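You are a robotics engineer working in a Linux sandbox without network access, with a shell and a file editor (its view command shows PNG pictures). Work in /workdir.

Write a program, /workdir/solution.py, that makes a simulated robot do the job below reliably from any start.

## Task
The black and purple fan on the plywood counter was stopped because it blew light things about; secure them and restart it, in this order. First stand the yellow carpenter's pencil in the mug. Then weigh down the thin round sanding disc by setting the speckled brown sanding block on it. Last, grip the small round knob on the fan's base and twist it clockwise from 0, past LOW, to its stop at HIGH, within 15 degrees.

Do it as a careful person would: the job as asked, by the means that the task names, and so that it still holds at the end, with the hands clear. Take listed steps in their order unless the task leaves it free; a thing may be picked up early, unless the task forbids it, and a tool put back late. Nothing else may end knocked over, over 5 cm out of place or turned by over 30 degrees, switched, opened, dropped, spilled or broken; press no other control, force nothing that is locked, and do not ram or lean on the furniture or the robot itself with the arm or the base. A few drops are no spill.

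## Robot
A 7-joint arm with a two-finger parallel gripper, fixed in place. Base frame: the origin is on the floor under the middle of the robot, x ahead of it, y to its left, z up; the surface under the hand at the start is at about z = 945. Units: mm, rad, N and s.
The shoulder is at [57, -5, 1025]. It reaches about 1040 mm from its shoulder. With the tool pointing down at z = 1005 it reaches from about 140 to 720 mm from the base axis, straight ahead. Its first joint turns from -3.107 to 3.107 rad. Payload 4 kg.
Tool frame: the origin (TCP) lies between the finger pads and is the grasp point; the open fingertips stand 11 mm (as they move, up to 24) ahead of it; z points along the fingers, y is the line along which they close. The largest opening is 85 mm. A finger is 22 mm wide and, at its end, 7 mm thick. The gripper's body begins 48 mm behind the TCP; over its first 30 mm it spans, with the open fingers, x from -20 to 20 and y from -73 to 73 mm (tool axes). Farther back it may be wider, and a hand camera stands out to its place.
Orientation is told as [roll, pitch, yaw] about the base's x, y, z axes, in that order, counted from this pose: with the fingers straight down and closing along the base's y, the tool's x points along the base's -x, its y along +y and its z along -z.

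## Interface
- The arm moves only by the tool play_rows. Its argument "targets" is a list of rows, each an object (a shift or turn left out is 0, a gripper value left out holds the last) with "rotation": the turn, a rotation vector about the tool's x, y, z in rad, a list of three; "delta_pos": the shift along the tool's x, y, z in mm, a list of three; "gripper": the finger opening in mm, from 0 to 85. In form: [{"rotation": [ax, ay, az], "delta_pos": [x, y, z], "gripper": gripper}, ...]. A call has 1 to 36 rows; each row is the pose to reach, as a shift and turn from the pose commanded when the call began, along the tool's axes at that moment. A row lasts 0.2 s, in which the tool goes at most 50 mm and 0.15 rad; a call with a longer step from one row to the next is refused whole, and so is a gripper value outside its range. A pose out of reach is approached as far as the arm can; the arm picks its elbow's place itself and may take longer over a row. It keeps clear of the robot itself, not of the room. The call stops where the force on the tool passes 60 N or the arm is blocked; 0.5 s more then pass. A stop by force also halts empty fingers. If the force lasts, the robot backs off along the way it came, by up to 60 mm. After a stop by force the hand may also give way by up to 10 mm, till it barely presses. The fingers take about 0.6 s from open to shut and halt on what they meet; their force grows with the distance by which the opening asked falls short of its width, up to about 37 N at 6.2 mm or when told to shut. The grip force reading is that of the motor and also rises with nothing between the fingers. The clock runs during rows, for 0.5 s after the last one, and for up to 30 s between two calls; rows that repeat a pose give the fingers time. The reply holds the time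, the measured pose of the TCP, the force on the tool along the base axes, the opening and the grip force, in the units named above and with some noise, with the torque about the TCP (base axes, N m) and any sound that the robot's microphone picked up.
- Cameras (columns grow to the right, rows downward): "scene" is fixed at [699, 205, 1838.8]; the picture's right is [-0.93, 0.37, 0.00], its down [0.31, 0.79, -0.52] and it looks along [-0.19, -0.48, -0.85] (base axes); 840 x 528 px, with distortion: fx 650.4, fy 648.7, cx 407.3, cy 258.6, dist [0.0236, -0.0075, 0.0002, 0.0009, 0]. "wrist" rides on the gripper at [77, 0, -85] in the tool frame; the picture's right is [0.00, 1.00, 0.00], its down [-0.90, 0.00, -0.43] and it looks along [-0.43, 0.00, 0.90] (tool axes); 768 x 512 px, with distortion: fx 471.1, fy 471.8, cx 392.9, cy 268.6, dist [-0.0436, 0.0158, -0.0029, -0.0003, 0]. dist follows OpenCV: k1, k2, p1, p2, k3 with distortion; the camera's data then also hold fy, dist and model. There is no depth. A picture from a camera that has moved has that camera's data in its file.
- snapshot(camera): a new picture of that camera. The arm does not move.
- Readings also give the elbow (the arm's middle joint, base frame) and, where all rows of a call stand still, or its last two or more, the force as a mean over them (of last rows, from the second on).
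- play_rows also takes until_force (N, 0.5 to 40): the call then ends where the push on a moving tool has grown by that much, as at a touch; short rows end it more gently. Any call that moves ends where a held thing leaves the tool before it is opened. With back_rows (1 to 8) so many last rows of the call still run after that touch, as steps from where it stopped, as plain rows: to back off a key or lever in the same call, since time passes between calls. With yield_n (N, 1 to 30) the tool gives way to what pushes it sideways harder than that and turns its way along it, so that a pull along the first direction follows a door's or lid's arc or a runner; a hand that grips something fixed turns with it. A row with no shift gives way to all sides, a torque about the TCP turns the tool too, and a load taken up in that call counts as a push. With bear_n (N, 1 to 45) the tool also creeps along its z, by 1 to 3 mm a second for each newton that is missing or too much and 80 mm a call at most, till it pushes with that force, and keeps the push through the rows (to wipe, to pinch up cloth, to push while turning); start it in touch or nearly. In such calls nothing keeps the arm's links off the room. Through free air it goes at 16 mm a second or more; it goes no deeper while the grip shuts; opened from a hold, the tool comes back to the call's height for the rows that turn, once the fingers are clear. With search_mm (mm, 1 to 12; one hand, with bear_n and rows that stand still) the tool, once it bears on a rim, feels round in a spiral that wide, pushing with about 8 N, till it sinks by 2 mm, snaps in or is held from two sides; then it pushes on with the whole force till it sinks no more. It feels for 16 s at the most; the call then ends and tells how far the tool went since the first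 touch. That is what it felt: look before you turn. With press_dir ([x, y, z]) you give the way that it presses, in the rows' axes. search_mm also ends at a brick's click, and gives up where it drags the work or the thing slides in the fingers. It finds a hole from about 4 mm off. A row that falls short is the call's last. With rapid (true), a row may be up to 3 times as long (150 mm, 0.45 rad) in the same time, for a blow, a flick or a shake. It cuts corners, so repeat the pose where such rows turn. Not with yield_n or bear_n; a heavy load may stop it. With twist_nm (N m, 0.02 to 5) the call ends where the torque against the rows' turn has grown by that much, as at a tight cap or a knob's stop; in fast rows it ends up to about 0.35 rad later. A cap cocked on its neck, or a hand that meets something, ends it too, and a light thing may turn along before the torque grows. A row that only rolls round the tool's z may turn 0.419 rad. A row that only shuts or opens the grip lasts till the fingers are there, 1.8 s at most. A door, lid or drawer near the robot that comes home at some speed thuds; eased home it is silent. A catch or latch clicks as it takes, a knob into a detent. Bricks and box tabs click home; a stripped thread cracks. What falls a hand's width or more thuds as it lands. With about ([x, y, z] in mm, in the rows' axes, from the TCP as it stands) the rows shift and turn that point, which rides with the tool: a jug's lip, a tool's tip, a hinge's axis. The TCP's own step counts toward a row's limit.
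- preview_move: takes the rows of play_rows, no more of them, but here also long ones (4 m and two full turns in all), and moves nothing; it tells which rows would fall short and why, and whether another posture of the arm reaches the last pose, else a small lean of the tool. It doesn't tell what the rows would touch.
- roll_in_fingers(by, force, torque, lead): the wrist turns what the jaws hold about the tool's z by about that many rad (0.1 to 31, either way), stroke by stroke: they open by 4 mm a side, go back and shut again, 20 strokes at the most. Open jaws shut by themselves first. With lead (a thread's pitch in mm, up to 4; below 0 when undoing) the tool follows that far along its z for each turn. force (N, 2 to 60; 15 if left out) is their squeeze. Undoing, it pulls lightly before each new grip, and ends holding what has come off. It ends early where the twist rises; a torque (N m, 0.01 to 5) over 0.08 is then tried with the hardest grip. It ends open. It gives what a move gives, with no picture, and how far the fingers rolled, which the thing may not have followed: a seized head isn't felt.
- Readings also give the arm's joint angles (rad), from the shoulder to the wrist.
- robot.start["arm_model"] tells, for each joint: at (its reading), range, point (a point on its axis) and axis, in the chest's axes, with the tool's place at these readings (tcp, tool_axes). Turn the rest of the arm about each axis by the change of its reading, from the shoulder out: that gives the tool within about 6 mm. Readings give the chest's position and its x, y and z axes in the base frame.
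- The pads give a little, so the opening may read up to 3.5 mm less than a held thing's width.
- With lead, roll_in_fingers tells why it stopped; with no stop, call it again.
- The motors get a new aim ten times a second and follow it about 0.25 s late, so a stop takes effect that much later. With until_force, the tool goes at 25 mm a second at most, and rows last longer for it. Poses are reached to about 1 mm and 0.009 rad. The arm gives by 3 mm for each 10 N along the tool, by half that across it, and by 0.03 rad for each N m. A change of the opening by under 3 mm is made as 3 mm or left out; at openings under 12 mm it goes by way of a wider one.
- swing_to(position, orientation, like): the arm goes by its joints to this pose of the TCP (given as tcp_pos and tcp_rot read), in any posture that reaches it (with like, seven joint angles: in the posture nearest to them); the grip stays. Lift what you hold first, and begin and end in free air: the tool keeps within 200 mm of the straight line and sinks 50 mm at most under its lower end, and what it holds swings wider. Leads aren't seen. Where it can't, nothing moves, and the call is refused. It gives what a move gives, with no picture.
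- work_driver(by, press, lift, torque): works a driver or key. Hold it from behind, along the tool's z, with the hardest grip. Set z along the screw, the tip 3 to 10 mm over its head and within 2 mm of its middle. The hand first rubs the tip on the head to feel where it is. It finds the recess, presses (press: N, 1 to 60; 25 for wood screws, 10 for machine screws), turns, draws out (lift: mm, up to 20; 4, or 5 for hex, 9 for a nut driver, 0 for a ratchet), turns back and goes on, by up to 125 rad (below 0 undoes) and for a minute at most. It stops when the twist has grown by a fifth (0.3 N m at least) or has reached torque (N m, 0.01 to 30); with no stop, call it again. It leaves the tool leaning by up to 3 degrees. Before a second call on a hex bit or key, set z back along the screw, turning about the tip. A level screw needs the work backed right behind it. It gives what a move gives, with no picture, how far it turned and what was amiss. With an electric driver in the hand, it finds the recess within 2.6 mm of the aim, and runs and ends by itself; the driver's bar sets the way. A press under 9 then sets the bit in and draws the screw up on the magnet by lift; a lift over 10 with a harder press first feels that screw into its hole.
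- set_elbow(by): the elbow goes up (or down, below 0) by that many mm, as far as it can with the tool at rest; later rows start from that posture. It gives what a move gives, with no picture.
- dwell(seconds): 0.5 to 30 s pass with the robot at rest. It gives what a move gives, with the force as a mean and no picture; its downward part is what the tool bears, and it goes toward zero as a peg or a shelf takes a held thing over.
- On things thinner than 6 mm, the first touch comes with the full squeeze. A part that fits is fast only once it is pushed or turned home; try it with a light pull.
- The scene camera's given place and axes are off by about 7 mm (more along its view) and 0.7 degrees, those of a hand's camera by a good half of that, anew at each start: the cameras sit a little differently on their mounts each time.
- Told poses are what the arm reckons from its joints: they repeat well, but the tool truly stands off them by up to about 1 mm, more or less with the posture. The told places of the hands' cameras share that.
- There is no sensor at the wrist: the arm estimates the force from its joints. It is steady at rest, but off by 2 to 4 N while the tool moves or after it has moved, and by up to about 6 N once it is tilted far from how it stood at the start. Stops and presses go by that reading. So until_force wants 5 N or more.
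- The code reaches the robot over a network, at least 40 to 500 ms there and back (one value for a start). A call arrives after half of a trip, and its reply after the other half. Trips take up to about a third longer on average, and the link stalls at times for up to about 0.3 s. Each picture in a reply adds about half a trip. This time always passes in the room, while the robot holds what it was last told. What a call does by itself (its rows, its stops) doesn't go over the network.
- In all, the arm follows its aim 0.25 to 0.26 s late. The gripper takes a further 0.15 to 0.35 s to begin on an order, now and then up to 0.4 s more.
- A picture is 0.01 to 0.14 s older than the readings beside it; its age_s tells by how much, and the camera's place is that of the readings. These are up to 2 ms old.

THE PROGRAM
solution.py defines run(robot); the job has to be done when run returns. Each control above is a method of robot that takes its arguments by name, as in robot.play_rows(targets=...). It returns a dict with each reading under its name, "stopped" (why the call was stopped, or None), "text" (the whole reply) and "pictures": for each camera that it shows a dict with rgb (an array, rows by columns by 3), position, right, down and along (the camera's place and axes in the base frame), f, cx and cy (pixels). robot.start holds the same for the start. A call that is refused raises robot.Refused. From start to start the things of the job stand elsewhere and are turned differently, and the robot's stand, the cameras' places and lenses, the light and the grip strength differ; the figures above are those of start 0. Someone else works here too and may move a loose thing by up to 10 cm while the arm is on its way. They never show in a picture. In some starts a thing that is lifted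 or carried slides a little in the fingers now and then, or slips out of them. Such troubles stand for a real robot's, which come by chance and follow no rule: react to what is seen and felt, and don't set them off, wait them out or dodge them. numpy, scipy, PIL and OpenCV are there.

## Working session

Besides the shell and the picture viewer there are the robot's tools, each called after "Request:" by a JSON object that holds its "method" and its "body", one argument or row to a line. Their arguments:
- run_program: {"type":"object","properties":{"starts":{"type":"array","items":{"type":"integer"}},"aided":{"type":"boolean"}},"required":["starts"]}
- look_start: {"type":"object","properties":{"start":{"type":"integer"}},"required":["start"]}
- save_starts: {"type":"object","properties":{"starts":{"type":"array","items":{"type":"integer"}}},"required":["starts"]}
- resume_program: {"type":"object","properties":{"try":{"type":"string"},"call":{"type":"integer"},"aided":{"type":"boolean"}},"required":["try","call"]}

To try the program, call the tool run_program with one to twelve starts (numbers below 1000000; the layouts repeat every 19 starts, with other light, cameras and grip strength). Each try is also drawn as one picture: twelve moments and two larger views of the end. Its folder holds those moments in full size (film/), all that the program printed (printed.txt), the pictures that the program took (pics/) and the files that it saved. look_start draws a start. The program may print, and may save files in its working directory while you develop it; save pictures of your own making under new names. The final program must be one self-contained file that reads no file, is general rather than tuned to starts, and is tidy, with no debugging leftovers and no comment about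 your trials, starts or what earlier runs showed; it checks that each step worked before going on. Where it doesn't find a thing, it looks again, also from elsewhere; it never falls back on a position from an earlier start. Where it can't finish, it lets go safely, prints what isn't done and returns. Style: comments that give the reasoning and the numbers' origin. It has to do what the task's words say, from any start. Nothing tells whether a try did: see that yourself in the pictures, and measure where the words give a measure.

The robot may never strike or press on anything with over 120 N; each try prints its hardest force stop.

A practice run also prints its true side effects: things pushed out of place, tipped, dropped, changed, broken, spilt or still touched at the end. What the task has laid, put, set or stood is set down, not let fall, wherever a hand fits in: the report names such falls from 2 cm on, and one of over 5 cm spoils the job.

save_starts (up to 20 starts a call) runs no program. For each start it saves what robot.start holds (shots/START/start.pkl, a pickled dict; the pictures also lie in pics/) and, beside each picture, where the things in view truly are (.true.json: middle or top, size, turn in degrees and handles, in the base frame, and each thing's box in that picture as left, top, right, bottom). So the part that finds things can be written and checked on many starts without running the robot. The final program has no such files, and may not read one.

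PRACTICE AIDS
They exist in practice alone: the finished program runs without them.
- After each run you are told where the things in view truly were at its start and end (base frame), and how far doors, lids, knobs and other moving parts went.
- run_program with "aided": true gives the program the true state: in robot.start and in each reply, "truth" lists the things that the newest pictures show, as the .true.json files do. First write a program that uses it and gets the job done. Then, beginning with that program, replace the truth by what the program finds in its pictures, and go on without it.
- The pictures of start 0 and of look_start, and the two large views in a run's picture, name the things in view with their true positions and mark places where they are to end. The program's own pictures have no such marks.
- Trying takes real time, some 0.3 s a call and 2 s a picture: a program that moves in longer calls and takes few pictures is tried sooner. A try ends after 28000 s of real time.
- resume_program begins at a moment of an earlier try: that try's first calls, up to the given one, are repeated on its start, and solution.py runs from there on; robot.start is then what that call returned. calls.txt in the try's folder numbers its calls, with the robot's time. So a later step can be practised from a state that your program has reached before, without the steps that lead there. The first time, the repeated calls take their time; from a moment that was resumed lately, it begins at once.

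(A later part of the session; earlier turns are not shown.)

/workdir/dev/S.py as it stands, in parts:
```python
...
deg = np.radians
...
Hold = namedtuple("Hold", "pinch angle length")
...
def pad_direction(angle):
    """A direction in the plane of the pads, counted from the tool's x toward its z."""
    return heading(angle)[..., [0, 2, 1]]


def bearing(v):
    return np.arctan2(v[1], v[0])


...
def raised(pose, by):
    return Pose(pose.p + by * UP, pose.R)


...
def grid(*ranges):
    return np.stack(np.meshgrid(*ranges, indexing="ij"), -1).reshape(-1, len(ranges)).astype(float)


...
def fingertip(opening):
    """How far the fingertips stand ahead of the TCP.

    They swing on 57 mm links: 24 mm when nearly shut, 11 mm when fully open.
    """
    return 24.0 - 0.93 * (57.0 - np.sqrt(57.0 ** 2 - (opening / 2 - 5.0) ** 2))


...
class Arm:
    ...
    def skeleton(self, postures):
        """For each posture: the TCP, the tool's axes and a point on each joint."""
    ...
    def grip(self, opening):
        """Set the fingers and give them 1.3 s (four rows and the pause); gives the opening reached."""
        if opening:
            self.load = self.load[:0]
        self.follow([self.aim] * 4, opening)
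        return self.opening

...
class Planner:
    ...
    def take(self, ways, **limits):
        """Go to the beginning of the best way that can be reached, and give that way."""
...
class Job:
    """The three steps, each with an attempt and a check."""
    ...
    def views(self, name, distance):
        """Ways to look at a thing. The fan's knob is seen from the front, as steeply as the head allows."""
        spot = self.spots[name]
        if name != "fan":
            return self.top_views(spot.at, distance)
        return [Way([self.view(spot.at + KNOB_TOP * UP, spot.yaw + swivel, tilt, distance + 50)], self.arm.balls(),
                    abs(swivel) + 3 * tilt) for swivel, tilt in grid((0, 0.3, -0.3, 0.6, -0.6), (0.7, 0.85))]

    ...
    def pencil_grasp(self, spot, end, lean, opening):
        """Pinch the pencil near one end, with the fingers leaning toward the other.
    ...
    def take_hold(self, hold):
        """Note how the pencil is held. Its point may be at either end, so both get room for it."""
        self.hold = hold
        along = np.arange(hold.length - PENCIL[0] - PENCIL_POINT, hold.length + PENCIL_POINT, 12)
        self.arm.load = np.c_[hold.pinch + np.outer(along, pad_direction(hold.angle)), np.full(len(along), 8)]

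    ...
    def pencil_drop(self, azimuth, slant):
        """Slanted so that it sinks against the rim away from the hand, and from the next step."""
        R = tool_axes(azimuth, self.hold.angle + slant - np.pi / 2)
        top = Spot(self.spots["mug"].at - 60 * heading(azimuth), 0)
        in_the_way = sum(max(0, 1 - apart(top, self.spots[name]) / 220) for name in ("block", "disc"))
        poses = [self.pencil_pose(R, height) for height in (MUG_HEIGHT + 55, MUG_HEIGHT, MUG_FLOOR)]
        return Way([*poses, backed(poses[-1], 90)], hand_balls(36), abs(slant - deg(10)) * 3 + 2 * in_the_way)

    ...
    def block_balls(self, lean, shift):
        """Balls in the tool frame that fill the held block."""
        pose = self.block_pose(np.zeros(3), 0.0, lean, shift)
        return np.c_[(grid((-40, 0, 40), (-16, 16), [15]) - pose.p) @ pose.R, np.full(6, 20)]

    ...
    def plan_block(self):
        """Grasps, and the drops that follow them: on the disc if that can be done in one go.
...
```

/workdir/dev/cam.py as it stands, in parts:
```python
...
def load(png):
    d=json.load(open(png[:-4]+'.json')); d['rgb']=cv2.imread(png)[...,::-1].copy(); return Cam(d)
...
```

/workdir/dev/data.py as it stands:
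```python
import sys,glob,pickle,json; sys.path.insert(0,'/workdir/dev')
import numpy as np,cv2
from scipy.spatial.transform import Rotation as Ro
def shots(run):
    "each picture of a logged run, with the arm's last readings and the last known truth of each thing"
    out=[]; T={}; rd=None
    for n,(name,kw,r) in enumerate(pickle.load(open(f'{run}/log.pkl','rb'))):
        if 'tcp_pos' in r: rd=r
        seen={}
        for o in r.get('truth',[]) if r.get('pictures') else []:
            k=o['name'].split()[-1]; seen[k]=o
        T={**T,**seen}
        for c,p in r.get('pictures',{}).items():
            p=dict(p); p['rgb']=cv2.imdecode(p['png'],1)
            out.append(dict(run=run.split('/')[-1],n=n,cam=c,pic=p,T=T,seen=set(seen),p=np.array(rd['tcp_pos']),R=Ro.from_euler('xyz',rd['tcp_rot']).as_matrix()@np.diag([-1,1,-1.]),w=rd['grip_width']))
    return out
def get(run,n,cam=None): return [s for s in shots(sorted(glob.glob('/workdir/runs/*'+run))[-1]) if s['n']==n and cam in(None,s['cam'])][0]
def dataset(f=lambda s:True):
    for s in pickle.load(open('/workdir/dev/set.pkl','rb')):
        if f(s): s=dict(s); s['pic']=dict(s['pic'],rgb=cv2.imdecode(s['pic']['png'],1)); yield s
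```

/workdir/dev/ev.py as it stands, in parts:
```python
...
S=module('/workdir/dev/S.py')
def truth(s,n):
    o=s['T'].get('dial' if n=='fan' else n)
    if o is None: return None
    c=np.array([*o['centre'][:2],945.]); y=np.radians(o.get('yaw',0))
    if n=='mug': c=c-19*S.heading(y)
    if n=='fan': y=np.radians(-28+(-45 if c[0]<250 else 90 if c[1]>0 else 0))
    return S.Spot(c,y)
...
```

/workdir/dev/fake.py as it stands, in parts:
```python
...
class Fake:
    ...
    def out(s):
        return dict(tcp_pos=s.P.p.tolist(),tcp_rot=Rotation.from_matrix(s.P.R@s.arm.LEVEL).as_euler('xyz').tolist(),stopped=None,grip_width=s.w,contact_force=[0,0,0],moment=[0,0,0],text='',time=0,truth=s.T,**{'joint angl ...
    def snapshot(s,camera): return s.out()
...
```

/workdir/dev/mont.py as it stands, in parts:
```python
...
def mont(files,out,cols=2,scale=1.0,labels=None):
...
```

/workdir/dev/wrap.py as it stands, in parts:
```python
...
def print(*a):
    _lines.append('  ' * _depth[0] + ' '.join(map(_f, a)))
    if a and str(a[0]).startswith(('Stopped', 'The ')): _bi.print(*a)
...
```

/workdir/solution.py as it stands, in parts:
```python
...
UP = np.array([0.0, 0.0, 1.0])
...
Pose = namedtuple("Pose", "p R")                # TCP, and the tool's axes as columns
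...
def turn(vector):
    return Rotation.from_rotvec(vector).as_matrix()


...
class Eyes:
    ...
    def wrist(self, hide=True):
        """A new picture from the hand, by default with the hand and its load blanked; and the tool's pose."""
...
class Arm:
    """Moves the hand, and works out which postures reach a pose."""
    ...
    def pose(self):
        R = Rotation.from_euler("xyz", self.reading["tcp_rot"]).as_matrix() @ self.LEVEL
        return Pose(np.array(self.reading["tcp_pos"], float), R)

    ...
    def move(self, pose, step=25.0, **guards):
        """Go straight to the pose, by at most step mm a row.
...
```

Request:
{"method": "run_program", "body": {
  "starts": [219,220,221,222,223,224,225,226,227,235],
  "aided": false
}}

```text
start 219: the program ran to its end; ended at 246 s after 101 calls; force stops 0; side effects: none; picture: runs/027_start219/film.png
truly, at the start (base frame, mm): carpenter pencil middle [210.0, -398.0, 948.0], turned -124.0 degrees; mug middle [322.0, -301.0, 992.0], turned -46.0 degrees; sanding block middle [356.0, -697.0, 960.0], turned -31.0 degrees; spare sanding disc middle [588.0, -721.0, 946.0], turned 104.0 degrees; jobsite fan speed dial middle [192.0, -916.0, 995.0], turned to 0.0 degrees (shut 0.0, open 120.0)
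truly, at the end (base frame, mm): carpenter pencil middle [326.0, -278.0, 1020.0], turned 30.0 degrees; mug middle [322.0, -301.0, 992.0], turned -46.0 degrees; sanding block middle [589.0, -725.0, 962.0], turned -54.0 degrees; spare sanding disc middle [588.0, -721.0, 946.0], turned 104.0 degrees; jobsite fan speed dial middle [190.0, -917.0, 995.0], turned to 120.0 degrees (shut 0.0, open 120.0)
truly, parts that move: jobsite fan speed dial turns from 0 (shut) to 120 (open) degrees: 0 at the start, 0 to 120 on the way, 120 at the end; jobsite fan head turns from -20 (shut) to 60 (open) degrees: 27 at the start, 27 to 27.2 on the way, 27.2 at the end; jobsite fan battery release catch turns from 0 (shut) to 14 (open) degrees: -0 at the start, -0 to -0 on the way, -0 at the end; jobsite fan rotor turns from 0 (shut) to 360 (open) degrees: 0 at the start, 0 to 0 on the way, 0 at the end

start 220: the program ran to its end; ended at 265 s after 95 calls; force stops 0; side effects: none; picture: runs/027_start220/film.png
truly, at the start (base frame, mm): carpenter pencil middle [392.0, -247.0, 948.0], turned 69.0 degrees; mug middle [432.0, 107.0, 992.0], turned -6.0 degrees; sanding block middle [506.0, -174.0, 960.0], turned 26.0 degrees; spare sanding disc middle [582.0, -26.0, 946.0], turned 173.0 degrees; jobsite fan speed dial middle [620.0, -512.0, 995.0], turned to 0.0 degrees (shut 0.0, open 120.0)
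truly, at the end (base frame, mm): carpenter pencil middle [417.0, 133.0, 1031.0], turned -93.0 degrees; mug middle [432.0, 107.0, 992.0], turned -6.0 degrees; sanding block middle [583.0, -26.0, 962.0], turned 27.0 degrees; spare sanding disc middle [582.0, -26.0, 946.0], turned 173.0 degrees; jobsite fan speed dial middle [620.0, -513.0, 995.0], turned to 120.0 degrees (shut 0.0, open 120.0); jobsite fan rotor middle [671.0, -540.0, 1201.0], turned to 198066.1 degrees (shut 0.0, open 360.0)
truly, parts that move: jobsite fan speed dial turns from 0 (shut) to 120 (open) degrees: 0 at the start, 0 to 120 on the way, 120 at the end; jobsite fan rotor turns from 0 (shut) to 360 (open) degrees: 0 at the start, 0 to 198066 on the way, 198066 at the end; jobsite fan head turns from -20 (shut) to 60 (open) degrees: 27 at the start, 27 to 27.2 on the way, 27.2 at the end; jobsite fan battery release catch turns from 0 (shut) to 14 (open) degrees: -0 at the start, -0 to -0 on the way, -0 at the end

start 221: the program ran to its end; ended at 239 s after 103 calls; force stops 0; side effects: none; picture: runs/027_start221/film.png
truly, at the start (base frame, mm): carpenter pencil middle [441.0, -344.0, 948.0], turned 95.0 degrees; mug middle [461.0, -83.0, 992.0], turned 23.0 degrees; sanding block middle [627.0, -259.0, 960.0], turned 88.0 degrees; spare sanding disc middle [653.0, -123.0, 946.0], turned -107.0 degrees; jobsite fan speed dial middle [601.0, -512.0, 995.0], turned to 0.0 degrees (shut 0.0, open 120.0)
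truly, at the end (base frame, mm): carpenter pencil middle [446.0, -77.0, 1016.0], turned 82.0 degrees; mug middle [462.0, -83.0, 992.0], turned 23.0 degrees; sanding block middle [656.0, -123.0, 962.0], turned 154.0 degrees; spare sanding disc middle [653.0, -123.0, 946.0], turned -107.0 degrees; jobsite fan speed dial middle [601.0, -512.0, 995.0], turned to 120.0 degrees (shut 0.0, open 120.0); jobsite fan rotor middle [652.0, -539.0, 1201.0], turned to 245427.1 degrees (shut 0.0, open 360.0); jobsite fan head middle [659.0, -543.0, 1197.0], turned to 27.3 degrees (shut -20.0, open 60.0)
truly, parts that move: jobsite fan speed dial turns from 0 (shut) to 120 (open) degrees: 0 at the start, 0 to 120 on the way, 120 at the end; jobsite fan rotor turns from 0 (shut) to 360 (open) degrees: 0 at the start, 0 to 245427 on the way, 245427 at the end; jobsite fan head turns from -20 (shut) to 60 (open) degrees: 27 at the start, 27 to 27.3 on the way, 27.3 at the end; jobsite fan battery release catch turns from 0 (shut) to 14 (open) degrees: -0 at the start, -0 to -0 on the way, -0 at the end

start 222: the program ran to its end; ended at 209 s after 101 calls; force stops 0; side effects: none; picture: runs/027_start222/film.png
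truly, at the start (base frame, mm): carpenter pencil middle [372.0, -313.0, 948.0], turned -119.0 degrees; mug middle [496.0, 40.0, 992.0], turned -65.0 degrees; sanding block middle [599.0, -186.0, 960.0], turned -64.0 degrees; spare sanding disc middle [753.0, -167.0, 946.0], turned 38.0 degrees; jobsite fan speed dial middle [552.0, -512.0, 995.0], turned to 0.0 degrees (shut 0.0, open 120.0)
truly, at the end (base frame, mm): carpenter pencil middle [490.0, 79.0, 1031.0], turned -93.0 degrees; mug middle [496.0, 40.0, 992.0], turned -65.0 degrees; sanding block middle [753.0, -169.0, 962.0], turned -44.0 degrees; spare sanding disc middle [753.0, -167.0, 946.0], turned 38.0 degrees; jobsite fan speed dial middle [551.0, -514.0, 995.0], turned to 120.0 degrees (shut 0.0, open 120.0); jobsite fan rotor middle [603.0, -541.0, 1201.0], turned to 244858.1 degrees (shut 0.0, open 360.0)
truly, parts that move: jobsite fan speed dial turns from 0 (shut) to 120 (open) degrees: 0 at the start, 0 to 120 on the way, 120 at the end; jobsite fan rotor turns from 0 (shut) to 360 (open) degrees: 0 at the start, 0 to 244858 on the way, 244858 at the end; jobsite fan head turns from -20 (shut) to 60 (open) degrees: 27 at the start, 27 to 27.2 on the way, 27.2 at the end; peninsula far cabinet top drawer slides from 0 (shut) to 410 (open) mm: 0 at the start, 0 to 0 on the way, 0 at the end; jobsite fan battery release catch turns from 0 (shut) to 14 (open) degrees: -0 at the start, -0 to -0 on the way, -0 at the end

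start 223: the program ran to its end; ended at 189 s after 82 calls; force stops 0; side effects: none; picture: runs/027_start223/film.png
truly, at the start (base frame, mm): carpenter pencil middle [427.0, -306.0, 948.0], turned -62.0 degrees; mug middle [767.0, 79.0, 992.0], turned 109.0 degrees; sanding block middle [677.0, -150.0, 960.0], turned -8.0 degrees; spare sanding disc middle [864.0, -76.0, 946.0], turned 167.0 degrees; jobsite fan speed dial middle [838.0, -512.0, 995.0], turned to 0.0 degrees (shut 0.0, open 120.0)
truly, at the end (base frame, mm): carpenter pencil middle [791.0, 79.0, 1031.0], turned -138.0 degrees; mug middle [767.0, 79.0, 992.0], turned 109.0 degrees; sanding block middle [866.0, -77.0, 962.0], turned -6.0 degrees; spare sanding disc middle [864.0, -76.0, 946.0], turned 167.0 degrees; jobsite fan speed dial middle [839.0, -514.0, 995.0], turned to 120.0 degrees (shut 0.0, open 120.0)
truly, parts that move: jobsite fan speed dial turns from 0 (shut) to 120 (open) degrees: 0 at the start, 0 to 120 on the way, 120 at the end; jobsite fan rotor turns from 0 (shut) to 360 (open) degrees: 0 at the start, 0 to 150976 on the way, 150976 at the end; jobsite fan head turns from -20 (shut) to 60 (open) degrees: 27 at the start, 27 to 27.2 on the way, 27.2 at the end; jobsite fan battery release catch turns from 0 (shut) to 14 (open) degrees: -0 at the start, -0 to -0 on the way, -0 at the end

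start 224: the program ran to its end; ended at 257 s after 97 calls; force stops 0; side effects: none; picture: runs/027_start224/film.png
truly, at the start (base frame, mm): carpenter pencil middle [352.0, -306.0, 948.0], turned 59.0 degrees; mug middle [534.0, -119.0, 992.0], turned -78.0 degrees; sanding block middle [519.0, -255.0, 960.0], turned -79.0 degrees; spare sanding disc middle [626.0, 31.0, 946.0], turned 177.0 degrees; jobsite fan speed dial middle [594.0, -512.0, 995.0], turned to 0.0 degrees (shut 0.0, open 120.0)
truly, at the end (base frame, mm): carpenter pencil middle [536.0, -89.0, 1015.0], turned 63.0 degrees; mug middle [534.0, -119.0, 992.0], turned -78.0 degrees; sanding block middle [624.0, 30.0, 962.0], turned -12.0 degrees; spare sanding disc middle [626.0, 31.0, 946.0], turned 177.0 degrees; jobsite fan speed dial middle [594.0, -513.0, 995.0], turned to 120.0 degrees (shut 0.0, open 120.0)
truly, parts that move: jobsite fan speed dial turns from 0 (shut) to 120 (open) degrees: 0 at the start, 0 to 120 on the way, 120 at the end; jobsite fan head turns from -20 (shut) to 60 (open) degrees: 27 at the start, 27 to 27.2 on the way, 27.2 at the end; jobsite fan battery release catch turns from 0 (shut) to 14 (open) degrees: -0 at the start, -0 to -0 on the way, -0 at the end; jobsite fan rotor turns from 0 (shut) to 360 (open) degrees: 0 at the start, 0 to 0 on the way, 0 at the end

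start 225: the program ran to its end; ended at 243 s after 104 calls; force stops 0; side effects: none; picture: runs/027_start225/film.png
truly, at the start (base frame, mm): carpenter pencil middle [457.0, -290.0, 948.0], turned 68.0 degrees; mug middle [507.0, 31.0, 992.0], turned 71.0 degrees; sanding block middle [562.0, -320.0, 960.0], turned 88.0 degrees; spare sanding disc middle [697.0, -177.0, 946.0], turned -38.0 degrees; jobsite fan speed dial middle [654.0, -562.0, 995.0], turned to 0.0 degrees (shut 0.0, open 120.0)
truly, at the end (base frame, mm): carpenter pencil middle [507.0, 37.0, 1031.0], turned -107.0 degrees; mug middle [507.0, 31.0, 992.0], turned 71.0 degrees; sanding block middle [699.0, -178.0, 962.0], turned 135.0 degrees; spare sanding disc middle [697.0, -177.0, 946.0], turned -38.0 degrees; jobsite fan speed dial middle [654.0, -562.0, 995.0], turned to 120.0 degrees (shut 0.0, open 120.0)
truly, parts that move: jobsite fan speed dial turns from 0 (shut) to 120 (open) degrees: 0 at the start, 0 to 120 on the way, 120 at the end; jobsite fan rotor turns from 0 (shut) to 360 (open) degrees: 0 at the start, 0 to 209411 on the way, 209411 at the end; jobsite fan head turns from -20 (shut) to 60 (open) degrees: 27 at the start, 27 to 27.2 on the way, 27.2 at the end; jobsite fan battery release catch turns from 0 (shut) to 14 (open) degrees: -0 at the start, -0 to -0 on the way, -0 at the end

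start 226: the program ran to its end; ended at 212 s after 84 calls; force stops 0; side effects: none; picture: runs/027_start226/film.png
truly, at the start (base frame, mm): carpenter pencil middle [454.0, -302.0, 948.0], turned 110.0 degrees; mug middle [506.0, -41.0, 992.0], turned -71.0 degrees; sanding block middle [645.0, -289.0, 960.0], turned -178.0 degrees; spare sanding disc middle [722.0, -78.0, 946.0], turned -150.0 degrees; jobsite fan speed dial middle [681.0, -512.0, 995.0], turned to 0.0 degrees (shut 0.0, open 120.0)
truly, at the end (base frame, mm): carpenter pencil middle [505.0, -12.0, 1015.0], turned 71.0 degrees; mug middle [506.0, -41.0, 992.0], turned -71.0 degrees; sanding block middle [725.0, -76.0, 962.0], turned -172.0 degrees; spare sanding disc middle [722.0, -78.0, 946.0], turned -151.0 degrees; jobsite fan speed dial middle [681.0, -511.0, 995.0], turned to 119.7 degrees (shut 0.0, open 120.0)
truly, parts that move: jobsite fan speed dial turns from 0 (shut) to 120 (open) degrees: 0 at the start, 0 to 119.7 on the way, 119.7 at the end; jobsite fan rotor turns from 0 (shut) to 360 (open) degrees: 0 at the start, 0 to 153708 on the way, 153708 at the end; jobsite fan head turns from -20 (shut) to 60 (open) degrees: 27 at the start, 27 to 27.2 on the way, 27.2 at the end; jobsite fan battery release catch turns from 0 (shut) to 14 (open) degrees: -0 at the start, -0 to -0 on the way, -0 at the end

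start 227: the program ran to its end; ended at 234 s after 86 calls; force stops 0; side effects: none; picture: runs/027_start227/film.png
truly, at the start (base frame, mm): carpenter pencil middle [35.0, -489.0, 948.0], turned -51.0 degrees; mug middle [500.0, -452.0, 992.0], turned 49.0 degrees; sanding block middle [224.0, -446.0, 960.0], turned 47.0 degrees; spare sanding disc middle [424.0, -600.0, 946.0], turned 149.0 degrees; jobsite fan speed dial middle [156.0, -880.0, 995.0], turned to 0.0 degrees (shut 0.0, open 120.0)
truly, at the end (base frame, mm): carpenter pencil middle [513.0, -462.0, 1031.0], turned -164.0 degrees; mug middle [500.0, -452.0, 992.0], turned 49.0 degrees; sanding block middle [425.0, -599.0, 962.0], turned 106.0 degrees; spare sanding disc middle [424.0, -600.0, 946.0], turned 149.0 degrees; jobsite fan speed dial middle [156.0, -879.0, 995.0], turned to 120.0 degrees (shut 0.0, open 120.0)
truly, parts that move: jobsite fan speed dial turns from 0 (shut) to 120 (open) degrees: 0 at the start, 0 to 120 on the way, 120 at the end; jobsite fan rotor turns from 0 (shut) to 360 (open) degrees: 0 at the start, 0 to 168312 on the way, 168312 at the end; jobsite fan head turns from -20 (shut) to 60 (open) degrees: 27 at the start, 27 to 27.2 on the way, 27.2 at the end; jobsite fan battery release catch turns from 0 (shut) to 14 (open) degrees: -0 at the start, -0 to -0 on the way, -0 at the end

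start 235: the program ran to its end; ended at 347 s after 128 calls; force stops 0; side effects: none; picture: runs/027_start235/film.png
truly, at the start (base frame, mm): carpenter pencil middle [370.0, 467.0, 948.0], turned -90.0 degrees; mug middle [303.0, 477.0, 992.0], turned -94.0 degrees; sanding block middle [171.0, 586.0, 960.0], turned 89.0 degrees; spare sanding disc middle [35.0, 781.0, 946.0], turned 42.0 degrees; jobsite fan speed dial middle [562.0, 714.0, 995.0], turned to 0.0 degrees (shut 0.0, open 120.0)
truly, at the end (base frame, mm): carpenter pencil middle [237.0, 451.0, 1015.0], turned -6.0 degrees; mug middle [222.0, 434.0, 992.0], turned -96.0 degrees; sanding block middle [35.0, 784.0, 962.0], turned 91.0 degrees; spare sanding disc middle [35.0, 781.0, 946.0], turned 42.0 degrees; jobsite fan speed dial middle [562.0, 714.0, 995.0], turned to 120.0 degrees (shut 0.0, open 120.0)
truly, parts that move: jobsite fan speed dial turns from 0 (shut) to 120 (open) degrees: 0 at the start, 0 to 120 on the way, 120 at the end; jobsite fan rotor turns from 0 (shut) to 360 (open) degrees: 0 at the start, 0 to 315280 on the way, 315280 at the end; jobsite fan head turns from -20 (shut) to 60 (open) degrees: 27 at the start, 27 to 27.3 on the way, 27.3 at the end; jobsite fan battery release catch turns from 0 (shut) to 14 (open) degrees: -0 at the start, -0 to -0 on the way, -0 at the end
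```

```bash
cd /workdir && md5sum solution.py && for s in 219 224 220 235; do echo == $s; cat runs/027_start$s/printed.txt | head -5; ls runs/027_start$s/pics/*wrist.png | tail -3; ls runs/027_start$s/film | tail -4; done; cat dev/mont.py
```

```text
1ac0aca087b5dc5ae0b04f6dd7d73a75  solution.py
== 219
runs/027_start219/pics/115_wrist.png
runs/027_start219/pics/118_wrist.png
runs/027_start219/pics/122_wrist.png
08_163s.png
09_183s.png
10_226s.png
11_246s.png
== 224
runs/027_start224/pics/112_wrist.png
runs/027_start224/pics/115_wrist.png
runs/027_start224/pics/119_wrist.png
08_152s.png
09_189s.png
10_221s.png
11_257s.png
== 220
runs/027_start220/pics/111_wrist.png
runs/027_start220/pics/114_wrist.png
runs/027_start220/pics/118_wrist.png
08_167s.png
09_204s.png
10_230s.png
11_265s.png
== 235
runs/027_start235/pics/145_wrist.png
runs/027_start235/pics/147_wrist.png
runs/027_start235/pics/152_wrist.png
08_216s.png
09_253s.png
10_297s.png
11_347s.png
import sys,cv2,numpy as np
def mont(files,out,cols=2,scale=1.0,labels=None):
    ims=[cv2.imread(f) if isinstance(f,str) else f for f in files]
    ims=[cv2.resize(i,None,fx=scale,fy=scale,interpolation=cv2.INTER_AREA if scale<1 else cv2.INTER_CUBIC) for i in ims]
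    h=max(i.shape[0] for i in ims); w=max(i.shape[1] for i in ims)
    rows=(len(ims)+cols-1)//cols
    M=np.zeros((rows*h,cols*w,3),np.uint8)
    for k,i in enumerate(ims):
        r,c=divmod(k,cols); M[r*h:r*h+i.shape[0],c*w:c*w+i.shape[1]]=i
        cv2.putText(M,str(labels[k] if labels else k),(c*w+5,r*h+18),0,0.6,(0,255,0),2)
    cv2.imwrite(out,M)
```

View /workdir/runs/027_start224/film.png

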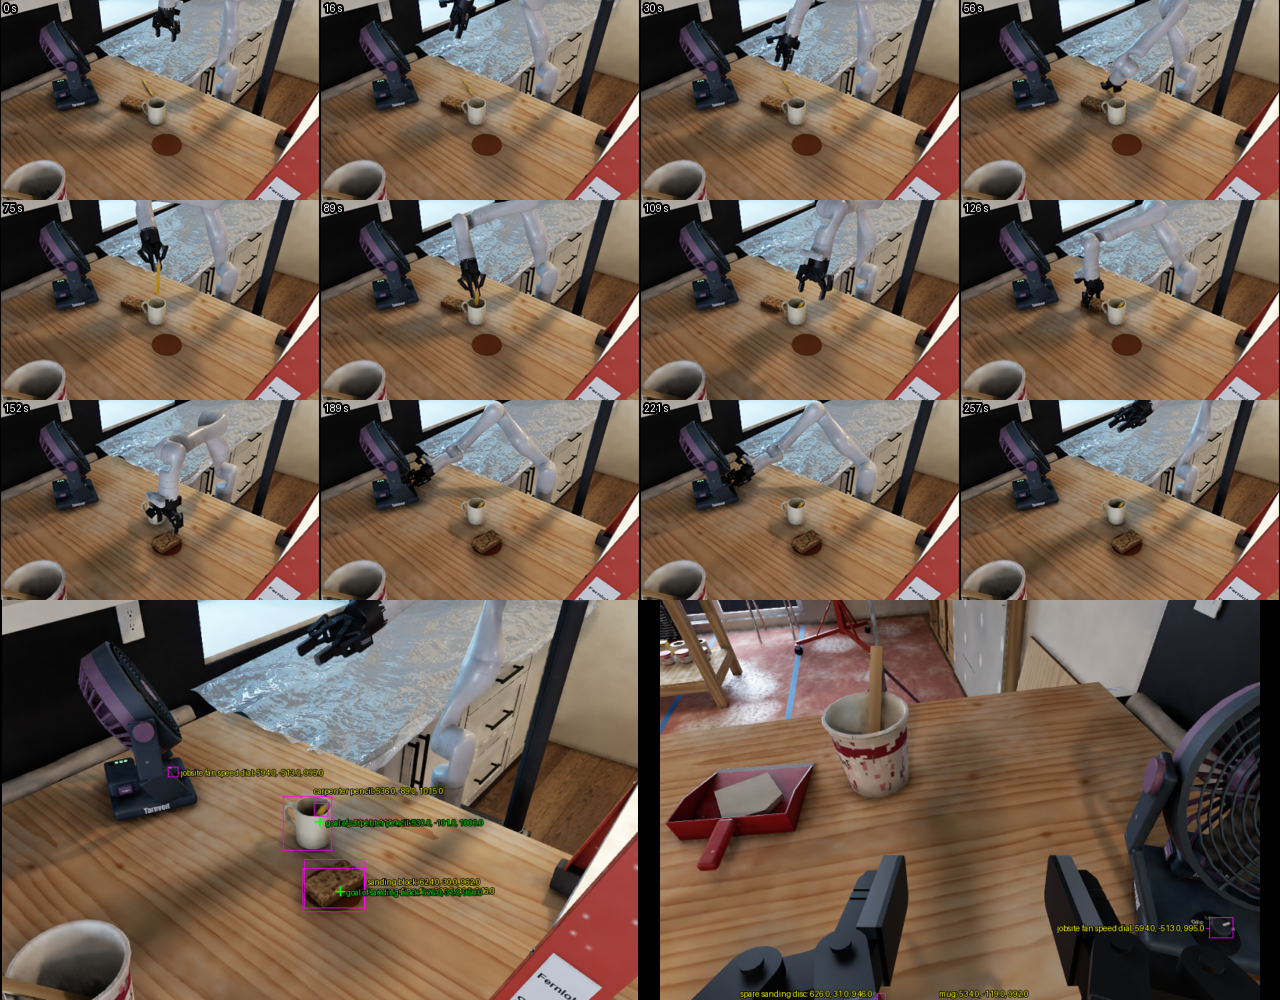

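```bash
cd /workdir && cp solution.py dev/final_1ac0.py && tail -2 runs/027_start224/calls.txt runs/027_start219/calls.txt 2>/dev/null || (tail -n 2 runs/027_start224/calls.txt; tail -n 2 runs/027_start219/calls.txt); cat >> solution.py <<'E'


def run(robot):
    arm = Arm(robot)
    arm.move(Pose(arm.pose.p, turn(-0.6 * UP) @ arm.pose.R), step=15)
    for _ in range(3):
        r = robot.snapshot(camera="wrist")
        print([(o["name"], o.get("now")) for o in r.get("truth", []) if "fan" in o["name"]])
        d = robot.dwell(seconds=1.0)
        print(d["time"], [l for l in d["text"].split("\n") if "heard" in l or "sound" in l])
E
```

```text
96 251.3 s play_rows
97 256.4 s swing_to
99 240.0 s play_rows
100 245.8 s swing_to
```

Request:
{"method": "resume_program", "body": {
  "try": "027_start224",
  "call": 97,
  "aided": true
}}

```text
start 224: the program ran to its end; ended at 268 s after 7 calls; force stops 0; side effects: none; picture: runs/028_start224/film.png
truly, at the start (base frame, mm): carpenter pencil middle [352.0, -306.0, 948.0], turned 59.0 degrees; mug middle [534.0, -119.0, 992.0], turned -78.0 degrees; sanding block middle [519.0, -255.0, 960.0], turned -79.0 degrees; spare sanding disc middle [626.0, 31.0, 946.0], turned 177.0 degrees; jobsite fan speed dial middle [594.0, -512.0, 995.0], turned to 0.0 degrees (shut 0.0, open 120.0)
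truly, at the end (base frame, mm): carpenter pencil middle [536.0, -89.0, 1015.0], turned 63.0 degrees; mug middle [534.0, -119.0, 992.0], turned -78.0 degrees; sanding block middle [624.0, 30.0, 962.0], turned -12.0 degrees; spare sanding disc middle [626.0, 31.0, 946.0], turned 177.0 degrees; jobsite fan speed dial middle [594.0, -513.0, 995.0], turned to 120.0 degrees (shut 0.0, open 120.0)
truly, parts that move: jobsite fan speed dial turns from 0 (shut) to 120 (open) degrees: 0 at the start, 0 to 120 on the way, 120 at the end; jobsite fan head turns from -20 (shut) to 60 (open) degrees: 27 at the start, 27 to 27.2 on the way, 27.2 at the end; jobsite fan battery release catch turns from 0 (shut) to 14 (open) degrees: -0 at the start, -0 to -0 on the way, -0 at the end
[('jobsite fan speed dial', 120.0)]
262.7 []
[('jobsite fan speed dial', 120.0)]
265.2 []
[('jobsite fan speed dial', 120.0)]
267.7 []
```

```bash
cd /workdir && cp dev/final_1ac0.py solution.py && md5sum solution.py && cd dev && python - <<'E'
import glob,cv2,numpy as np
from mont import mont
F=sorted(glob.glob('/workdir/runs/028_start224/pics/*wrist.png'))[-3:]; print(F)
I=[cv2.imread(f) for f in F]
I=[np.clip(255*(i/255.)**0.6,0,255).astype(np.uint8) for i in I]
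d=np.clip(cv2.absdiff(cv2.GaussianBlur(I[1],(0,0),1.5),cv2.GaussianBlur(I[2],(0,0),1.5)).astype(int)*8,0,255).astype(np.uint8)
mont([i[:380,200:700] for i in I+[d]],'m1.png',2,1.0,['a','b','c','|b-c| x8'])
E
```

```text
1ac0aca087b5dc5ae0b04f6dd7d73a75  solution.py
['/workdir/runs/028_start224/pics/127_wrist.png', '/workdir/runs/028_start224/pics/130_wrist.png', '/workdir/runs/028_start224/pics/132_wrist.png']
```

View /workdir/dev/m1.png

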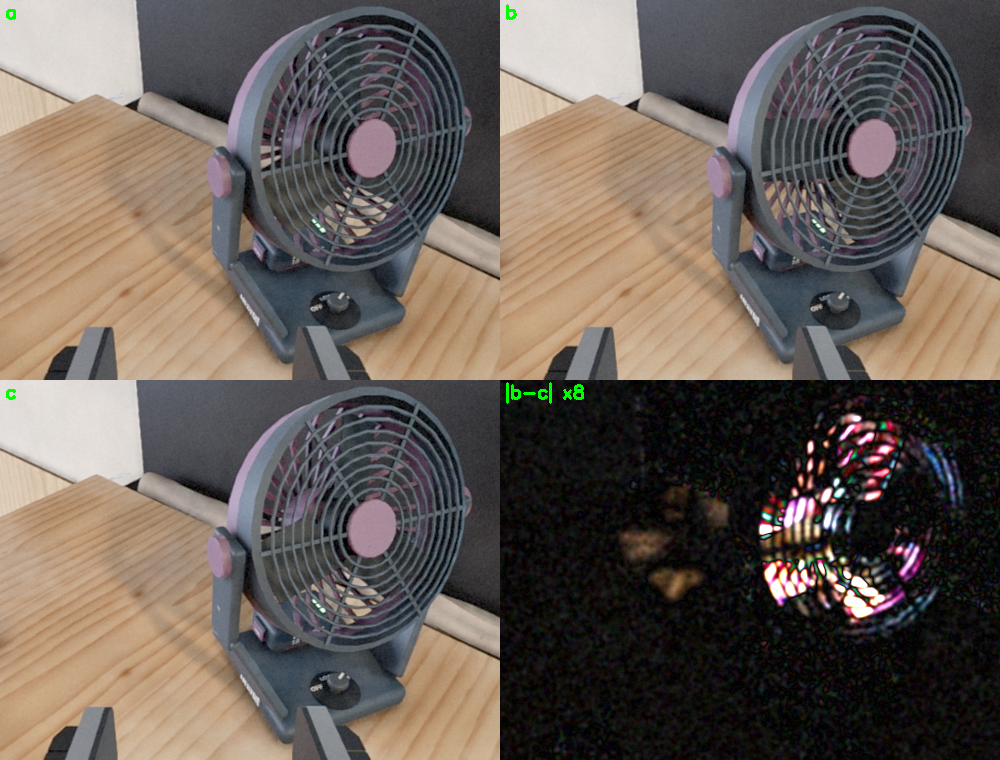

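View /workdir/runs/027_start235/film.png

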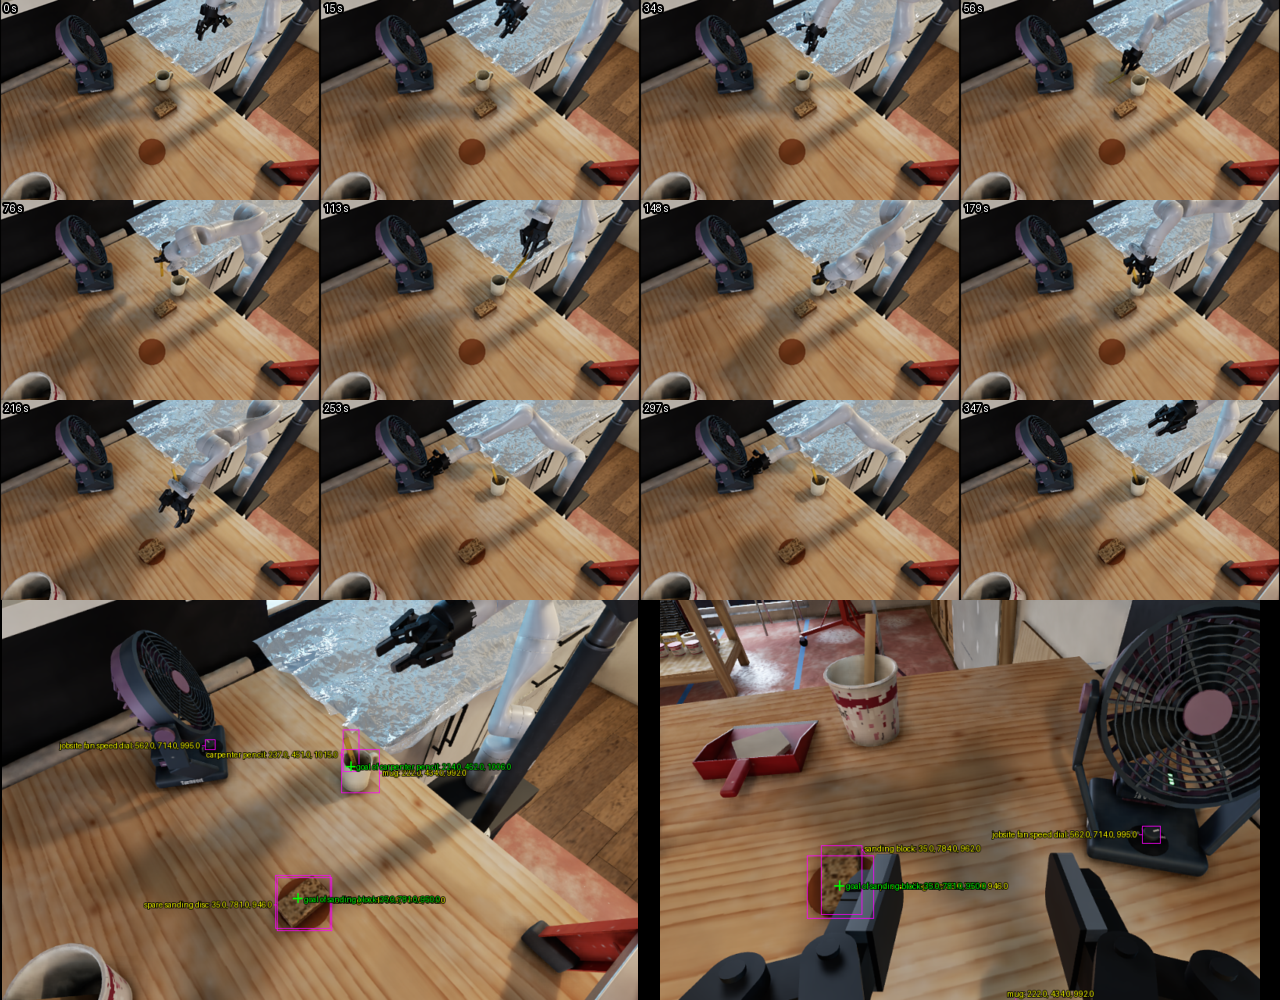

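```bash
cd /workdir && cat >> solution.py <<'E'


def run(robot):
    arm = Arm(robot)
    arm.move(Pose(arm.pose.p, turn(-0.4 * UP) @ arm.pose.R), step=15)
    for _ in range(3):
        robot.snapshot(camera="wrist")
        robot.dwell(seconds=1.0)
E
head -n 24 runs/027_start235/calls.txt | tr '\n' ';'; ls runs/027_start235/pics/*wrist.png | head -10 | xargs -n1 basename | tr '\n' ' '
```

```text
1 0.2 s snapshot;2 7.0 s snapshot;3 14.6 s swing_to;4 15.0 s snapshot;5 20.2 s swing_to;6 20.6 s snapshot;7 26.0 s swing_to;8 26.4 s snapshot;9 29.8 s swing_to;10 30.2 s snapshot;11 33.8 s swing_to;12 34.2 s snapshot;13 41.1 s swing_to;14 43.4 s play_rows;15 43.8 s snapshot;16 46.1 s play_rows;17 50.0 s play_rows;18 50.5 s snapshot;19 54.6 s play_rows;20 55.9 s play_rows;21 57.4 s play_rows;22 59.5 s play_rows;23 61.8 s play_rows;24 65.9 s swing_to;000_wrist.png 005_wrist.png 008_wrist.png 011_wrist.png 013_wrist.png 016_wrist.png 020_wrist.png 024_wrist.png 035_wrist.png 040_wrist.png 
```

Request:
{"method": "resume_program", "body": {
  "try": "027_start219",
  "call": 100,
  "aided": true
}}

```text
start 219: the program ran to its end; ended at 255 s after 7 calls; force stops 0; side effects: none; picture: runs/029_start219/film.png
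truly, at the start (base frame, mm): carpenter pencil middle [210.0, -398.0, 948.0], turned -124.0 degrees; mug middle [322.0, -301.0, 992.0], turned -46.0 degrees; sanding block middle [356.0, -697.0, 960.0], turned -31.0 degrees; spare sanding disc middle [588.0, -721.0, 946.0], turned 104.0 degrees; jobsite fan speed dial middle [192.0, -916.0, 995.0], turned to 0.0 degrees (shut 0.0, open 120.0)
truly, at the end (base frame, mm): carpenter pencil middle [328.0, -277.0, 1021.0], turned 29.0 degrees; mug middle [322.0, -301.0, 992.0], turned -46.0 degrees; sanding block middle [429.0, -785.0, 960.0], turned -29.0 degrees; spare sanding disc middle [588.0, -722.0, 946.0], turned 104.0 degrees; jobsite fan speed dial middle [190.0, -917.0, 995.0], turned to 120.0 degrees (shut 0.0, open 120.0)
truly, parts that move: jobsite fan speed dial turns from 0 (shut) to 120 (open) degrees: 0 at the start, 0 to 120 on the way, 120 at the end; jobsite fan head turns from -20 (shut) to 60 (open) degrees: 27 at the start, 27 to 27.2 on the way, 27.2 at the end; jobsite fan battery release catch turns from 0 (shut) to 14 (open) degrees: -0 at the start, -0 to -0 on the way, -0 at the end
```

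```bash
cd /workdir && cp dev/final_1ac0.py solution.py && md5sum solution.py && cd dev && python - <<'E'
import glob,cv2,json,numpy as np
from mont import mont
F=sorted(glob.glob('/workdir/runs/029_start219/pics/*wrist.png'))[-3:]
I=[np.clip(255*(cv2.imread(f)/255.)**0.6,0,255).astype(np.uint8) for f in F]
d=np.clip(cv2.absdiff(cv2.GaussianBlur(I[1],(0,0),1.5),cv2.GaussianBlur(I[2],(0,0),1.5)).astype(int)*8,0,255).astype(np.uint8)
G=sorted(glob.glob('/workdir/runs/027_start235/pics/*wrist.png'))[3:9]
for g in G: j=json.load(open(g[:-3]+'json')); print(g[-13:],np.round(j['position']))
mont([I[1],I[2],d]+G,'m1.png',3,0.5,['219 b','219 c','|b-c|']+['235 '+g[-13:-10] for g in G])
E
```

```text
1ac0aca087b5dc5ae0b04f6dd7d73a75  solution.py
011_wrist.png [ 159.  583. 1273.]
013_wrist.png [ 293.  487. 1274.]
016_wrist.png [ 373.  470. 1274.]
020_wrist.png [ 372.  389. 1165.]
024_wrist.png [ 371.  418. 1097.]
035_wrist.png [ 197.  526. 1241.]
```

View /workdir/dev/m1.png

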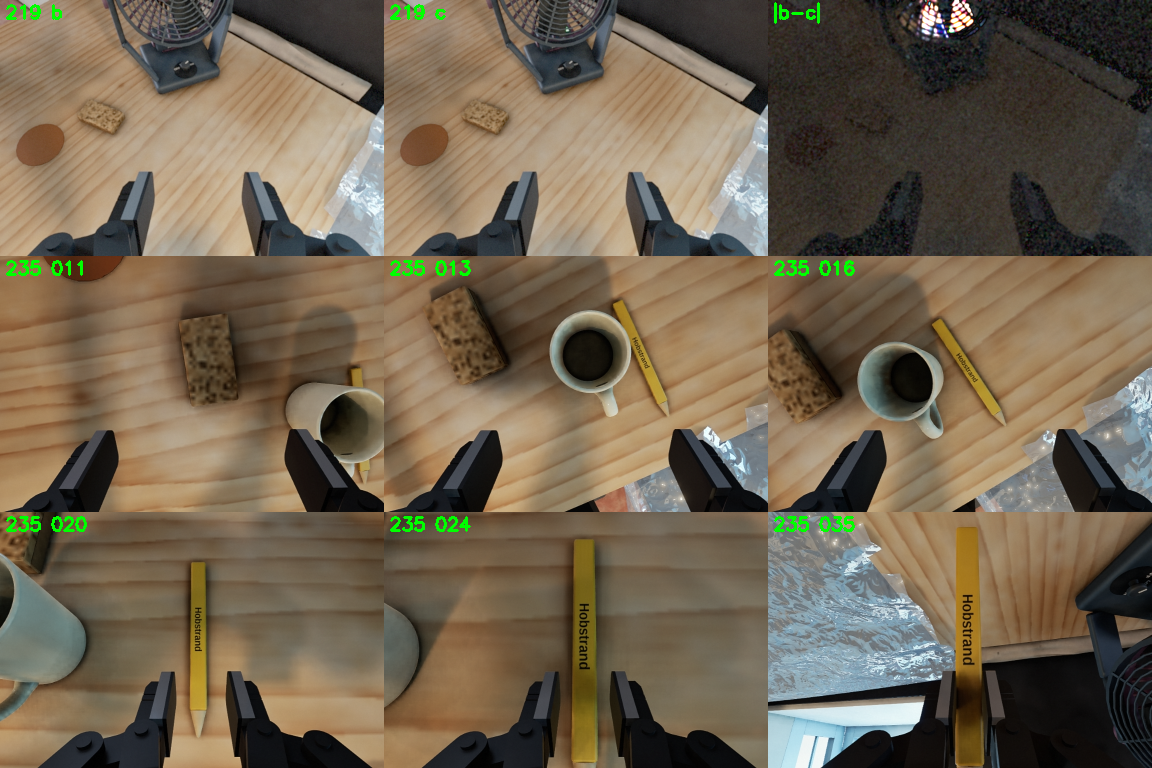

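```bash
cd /workdir && ls runs/029_start219/film runs/029_start219/pics | tr '\n' ' '; echo; ls runs/027_start219/film | tr '\n' ' '; echo; cat runs/029_start219/printed.txt; sed -n 34,62p runs/027_start219/calls.txt | tr '\n' ';'; echo; sed -n 34,62p runs/029_start219/calls.txt | tr '\n' ';'; cd dev; python - <<'E'
import glob,cv2
from mont import mont
A=sorted(glob.glob('/workdir/runs/027_start219/film/*.png'))[4:]; B=sorted(glob.glob('/workdir/runs/029_start219/film/*.png'))[4:]
F=A+B
mont(F,'m1.png',4,0.42,[('try ' if f in A else 'replay ')+f.split('_')[-1][:-4] for f in F])
E
```

```text
runs/029_start219/film: 00_0s.png 01_25s.png 02_50s.png 03_67s.png 04_91s.png 05_105s.png 06_125s.png 07_142s.png 08_172s.png 09_194s.png 10_241s.png 11_255s.png  runs/029_start219/pics: 128_wrist.json 128_wrist.png 130_wrist.json 130_wrist.png 132_wrist.json 132_wrist.png 
00_0s.png 01_16s.png 02_44s.png 03_59s.png 04_85s.png 05_98s.png 06_118s.png 07_132s.png 08_163s.png 09_183s.png 10_226s.png 11_246s.png 
34 93.9 s swing_to;35 95.9 s swing_to;36 98.1 s play_rows;37 98.3 s snapshot;38 102.7 s swing_to;39 102.8 s snapshot;40 105.6 s swing_to;41 105.8 s snapshot;42 111.6 s swing_to;43 111.8 s snapshot;44 113.0 s play_rows;45 117.8 s play_rows;46 118.0 s snapshot;47 120.3 s play_rows;48 122.1 s play_rows;49 124.8 s swing_to;50 126.8 s swing_to;51 129.0 s play_rows;52 131.6 s swing_to;53 133.8 s play_rows;54 133.9 s snapshot;55 137.5 s swing_to;56 137.6 s snapshot;57 141.9 s swing_to;58 142.1 s snapshot;59 143.3 s play_rows;60 148.1 s play_rows;61 148.3 s snapshot;62 150.4 s play_rows;
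34 93.7 s swing_to;35 95.7 s swing_to;36 98.0 s play_rows;37 98.1 s snapshot;38 102.5 s swing_to;39 102.7 s snapshot;40 105.4 s swing_to;41 105.6 s snapshot;42 111.4 s swing_to;43 111.6 s snapshot;44 112.8 s play_rows;45 117.6 s play_rows;46 117.8 s snapshot;47 120.1 s play_rows;48 121.9 s play_rows;49 124.6 s swing_to;50 126.6 s swing_to;51 128.8 s play_rows;52 131.4 s swing_to;53 133.6 s play_rows;54 133.7 s snapshot;55 137.3 s swing_to;56 137.5 s snapshot;57 141.8 s swing_to;58 141.9 s snapshot;59 143.1 s play_rows;60 148.0 s play_rows;61 148.1 s snapshot;62 151.4 s play_rows;
```

View /workdir/dev/m1.png

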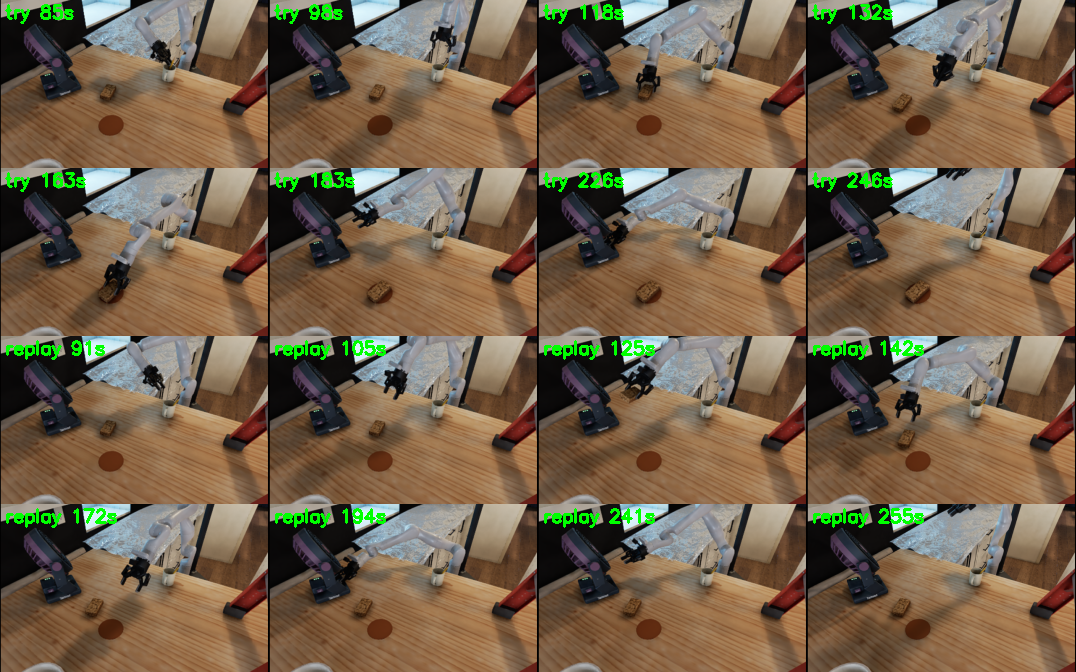

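```bash
cd /workdir/dev && cat > g4.py <<'E'
from ev import *
from fake import Fake
from multiprocessing import Pool
def one(i):
    R=Fake(S,i); T={o['name'].split()[-1]:o for o in R.T}; sp={n:truth({'T':T},n) for n in S.LOOKS}
    job=S.Job(R); job.plan.middle=np.median([sp[n].at for n in S.LOOKS],0); job.spots.update(sp); arm=job.arm; out=[i]
    def carry(ways,**k):
        R.path=[]; n=R.swings; way=job.plan.take(ways,**k); P,Rm,_=arm.skeleton(np.array(R.path))
        z=((P[:,None]+arm.load[:,:3]@Rm.transpose(0,2,1))[...,2]-arm.load[:,3]).min(1)-945
        return way,f"swings {R.swings-n} low-point z {z.min():.0f}..{z.max():.0f}"
    job.plan.take(job.views('pencil',330),least=35)
    way=job.plan.take([job.pencil_grasp(sp['pencil'],*h) for h in S.grid((0,np.pi),S.deg([15,25,33,42,50]),(36,27))],least=2)
    arm.move(way.poses[-1]); arm.grip(36); arm.grip(0); lean=way.how[1]
    job.take_hold(S.Hold([-11,0,S.fingertip(15)]+2.5*S.pad_direction(lean-np.pi/2),lean,118)); arm.move(S.raised(way.poses[-1],70))
    way,t=carry([job.pencil_drop(*h) for h in S.deg(S.grid(range(0,360,15),(10,18)))],least=1); out.append('pencil '+t)
    arm.grip(85); job.plan.pencil_lean=S.bearing(-way.poses[0].R@S.pad_direction(lean)); job.plan.take(job.views('block',330),least=35)
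    ways,drops=job.plan_block(); way=job.plan.take(ways,ignore=['block']); arm.move(way.poses[-1]); arm.grip(0)
    arm.load=job.block_balls(*way.how[1:]); del job.spots['block']; arm.move(S.raised(way.poses[-1],60))
    out.append('block '+carry(drops(*way.how[1:]))[1]); return out
for r in Pool(2).map(one,range(19)): print(*r,sep=' | ')
E
time python g4.py
```

```text
0 | pencil swings 2 low-point z 66..252 | block swings 2 low-point z 47..209
1 | pencil swings 2 low-point z 65..247 | block swings 2 low-point z 47..198
2 | pencil swings 2 low-point z 65..181 | block swings 2 low-point z 47..99
3 | pencil swings 2 low-point z 66..375 | block swings 1 low-point z 47..55
4 | pencil swings 2 low-point z 65..273 | block swings 1 low-point z 45..55
5 | pencil swings 2 low-point z 65..242 | block swings 1 low-point z 47..62
6 | pencil swings 2 low-point z 66..199 | block swings 2 low-point z 47..293
7 | pencil swings 2 low-point z 66..298 | block swings 1 low-point z 47..59
8 | pencil swings 2 low-point z 65..275 | block swings 2 low-point z 47..112
9 | pencil swings 2 low-point z 65..321 | block swings 1 low-point z 47..55
10 | pencil swings 2 low-point z 66..183 | block swings 2 low-point z 47..222
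11 | pencil swings 2 low-point z 66..406 | block swings 1 low-point z 47..55
12 | pencil swings 2 low-point z 65..179 | block swings 1 low-point z 47..55
13 | pencil swings 2 low-point z 65..286 | block swings 1 low-point z 47..55
14 | pencil swings 2 low-point z 65..205 | block swings 1 low-point z 47..59
15 | pencil swings 2 low-point z 60..228 | block swings 3 low-point z 47..180
16 | pencil swings 2 low-point z 65..183 | block swings 1 low-point z 45..55
17 | pencil swings 2 low-point z 65..184 | block swings 1 low-point z 47..55
18 | pencil swings 2 low-point z 66..372 | block swings 2 low-point z 47..72
real	0m28.975s
user	0m54.471s
sys	0m0.302s
```

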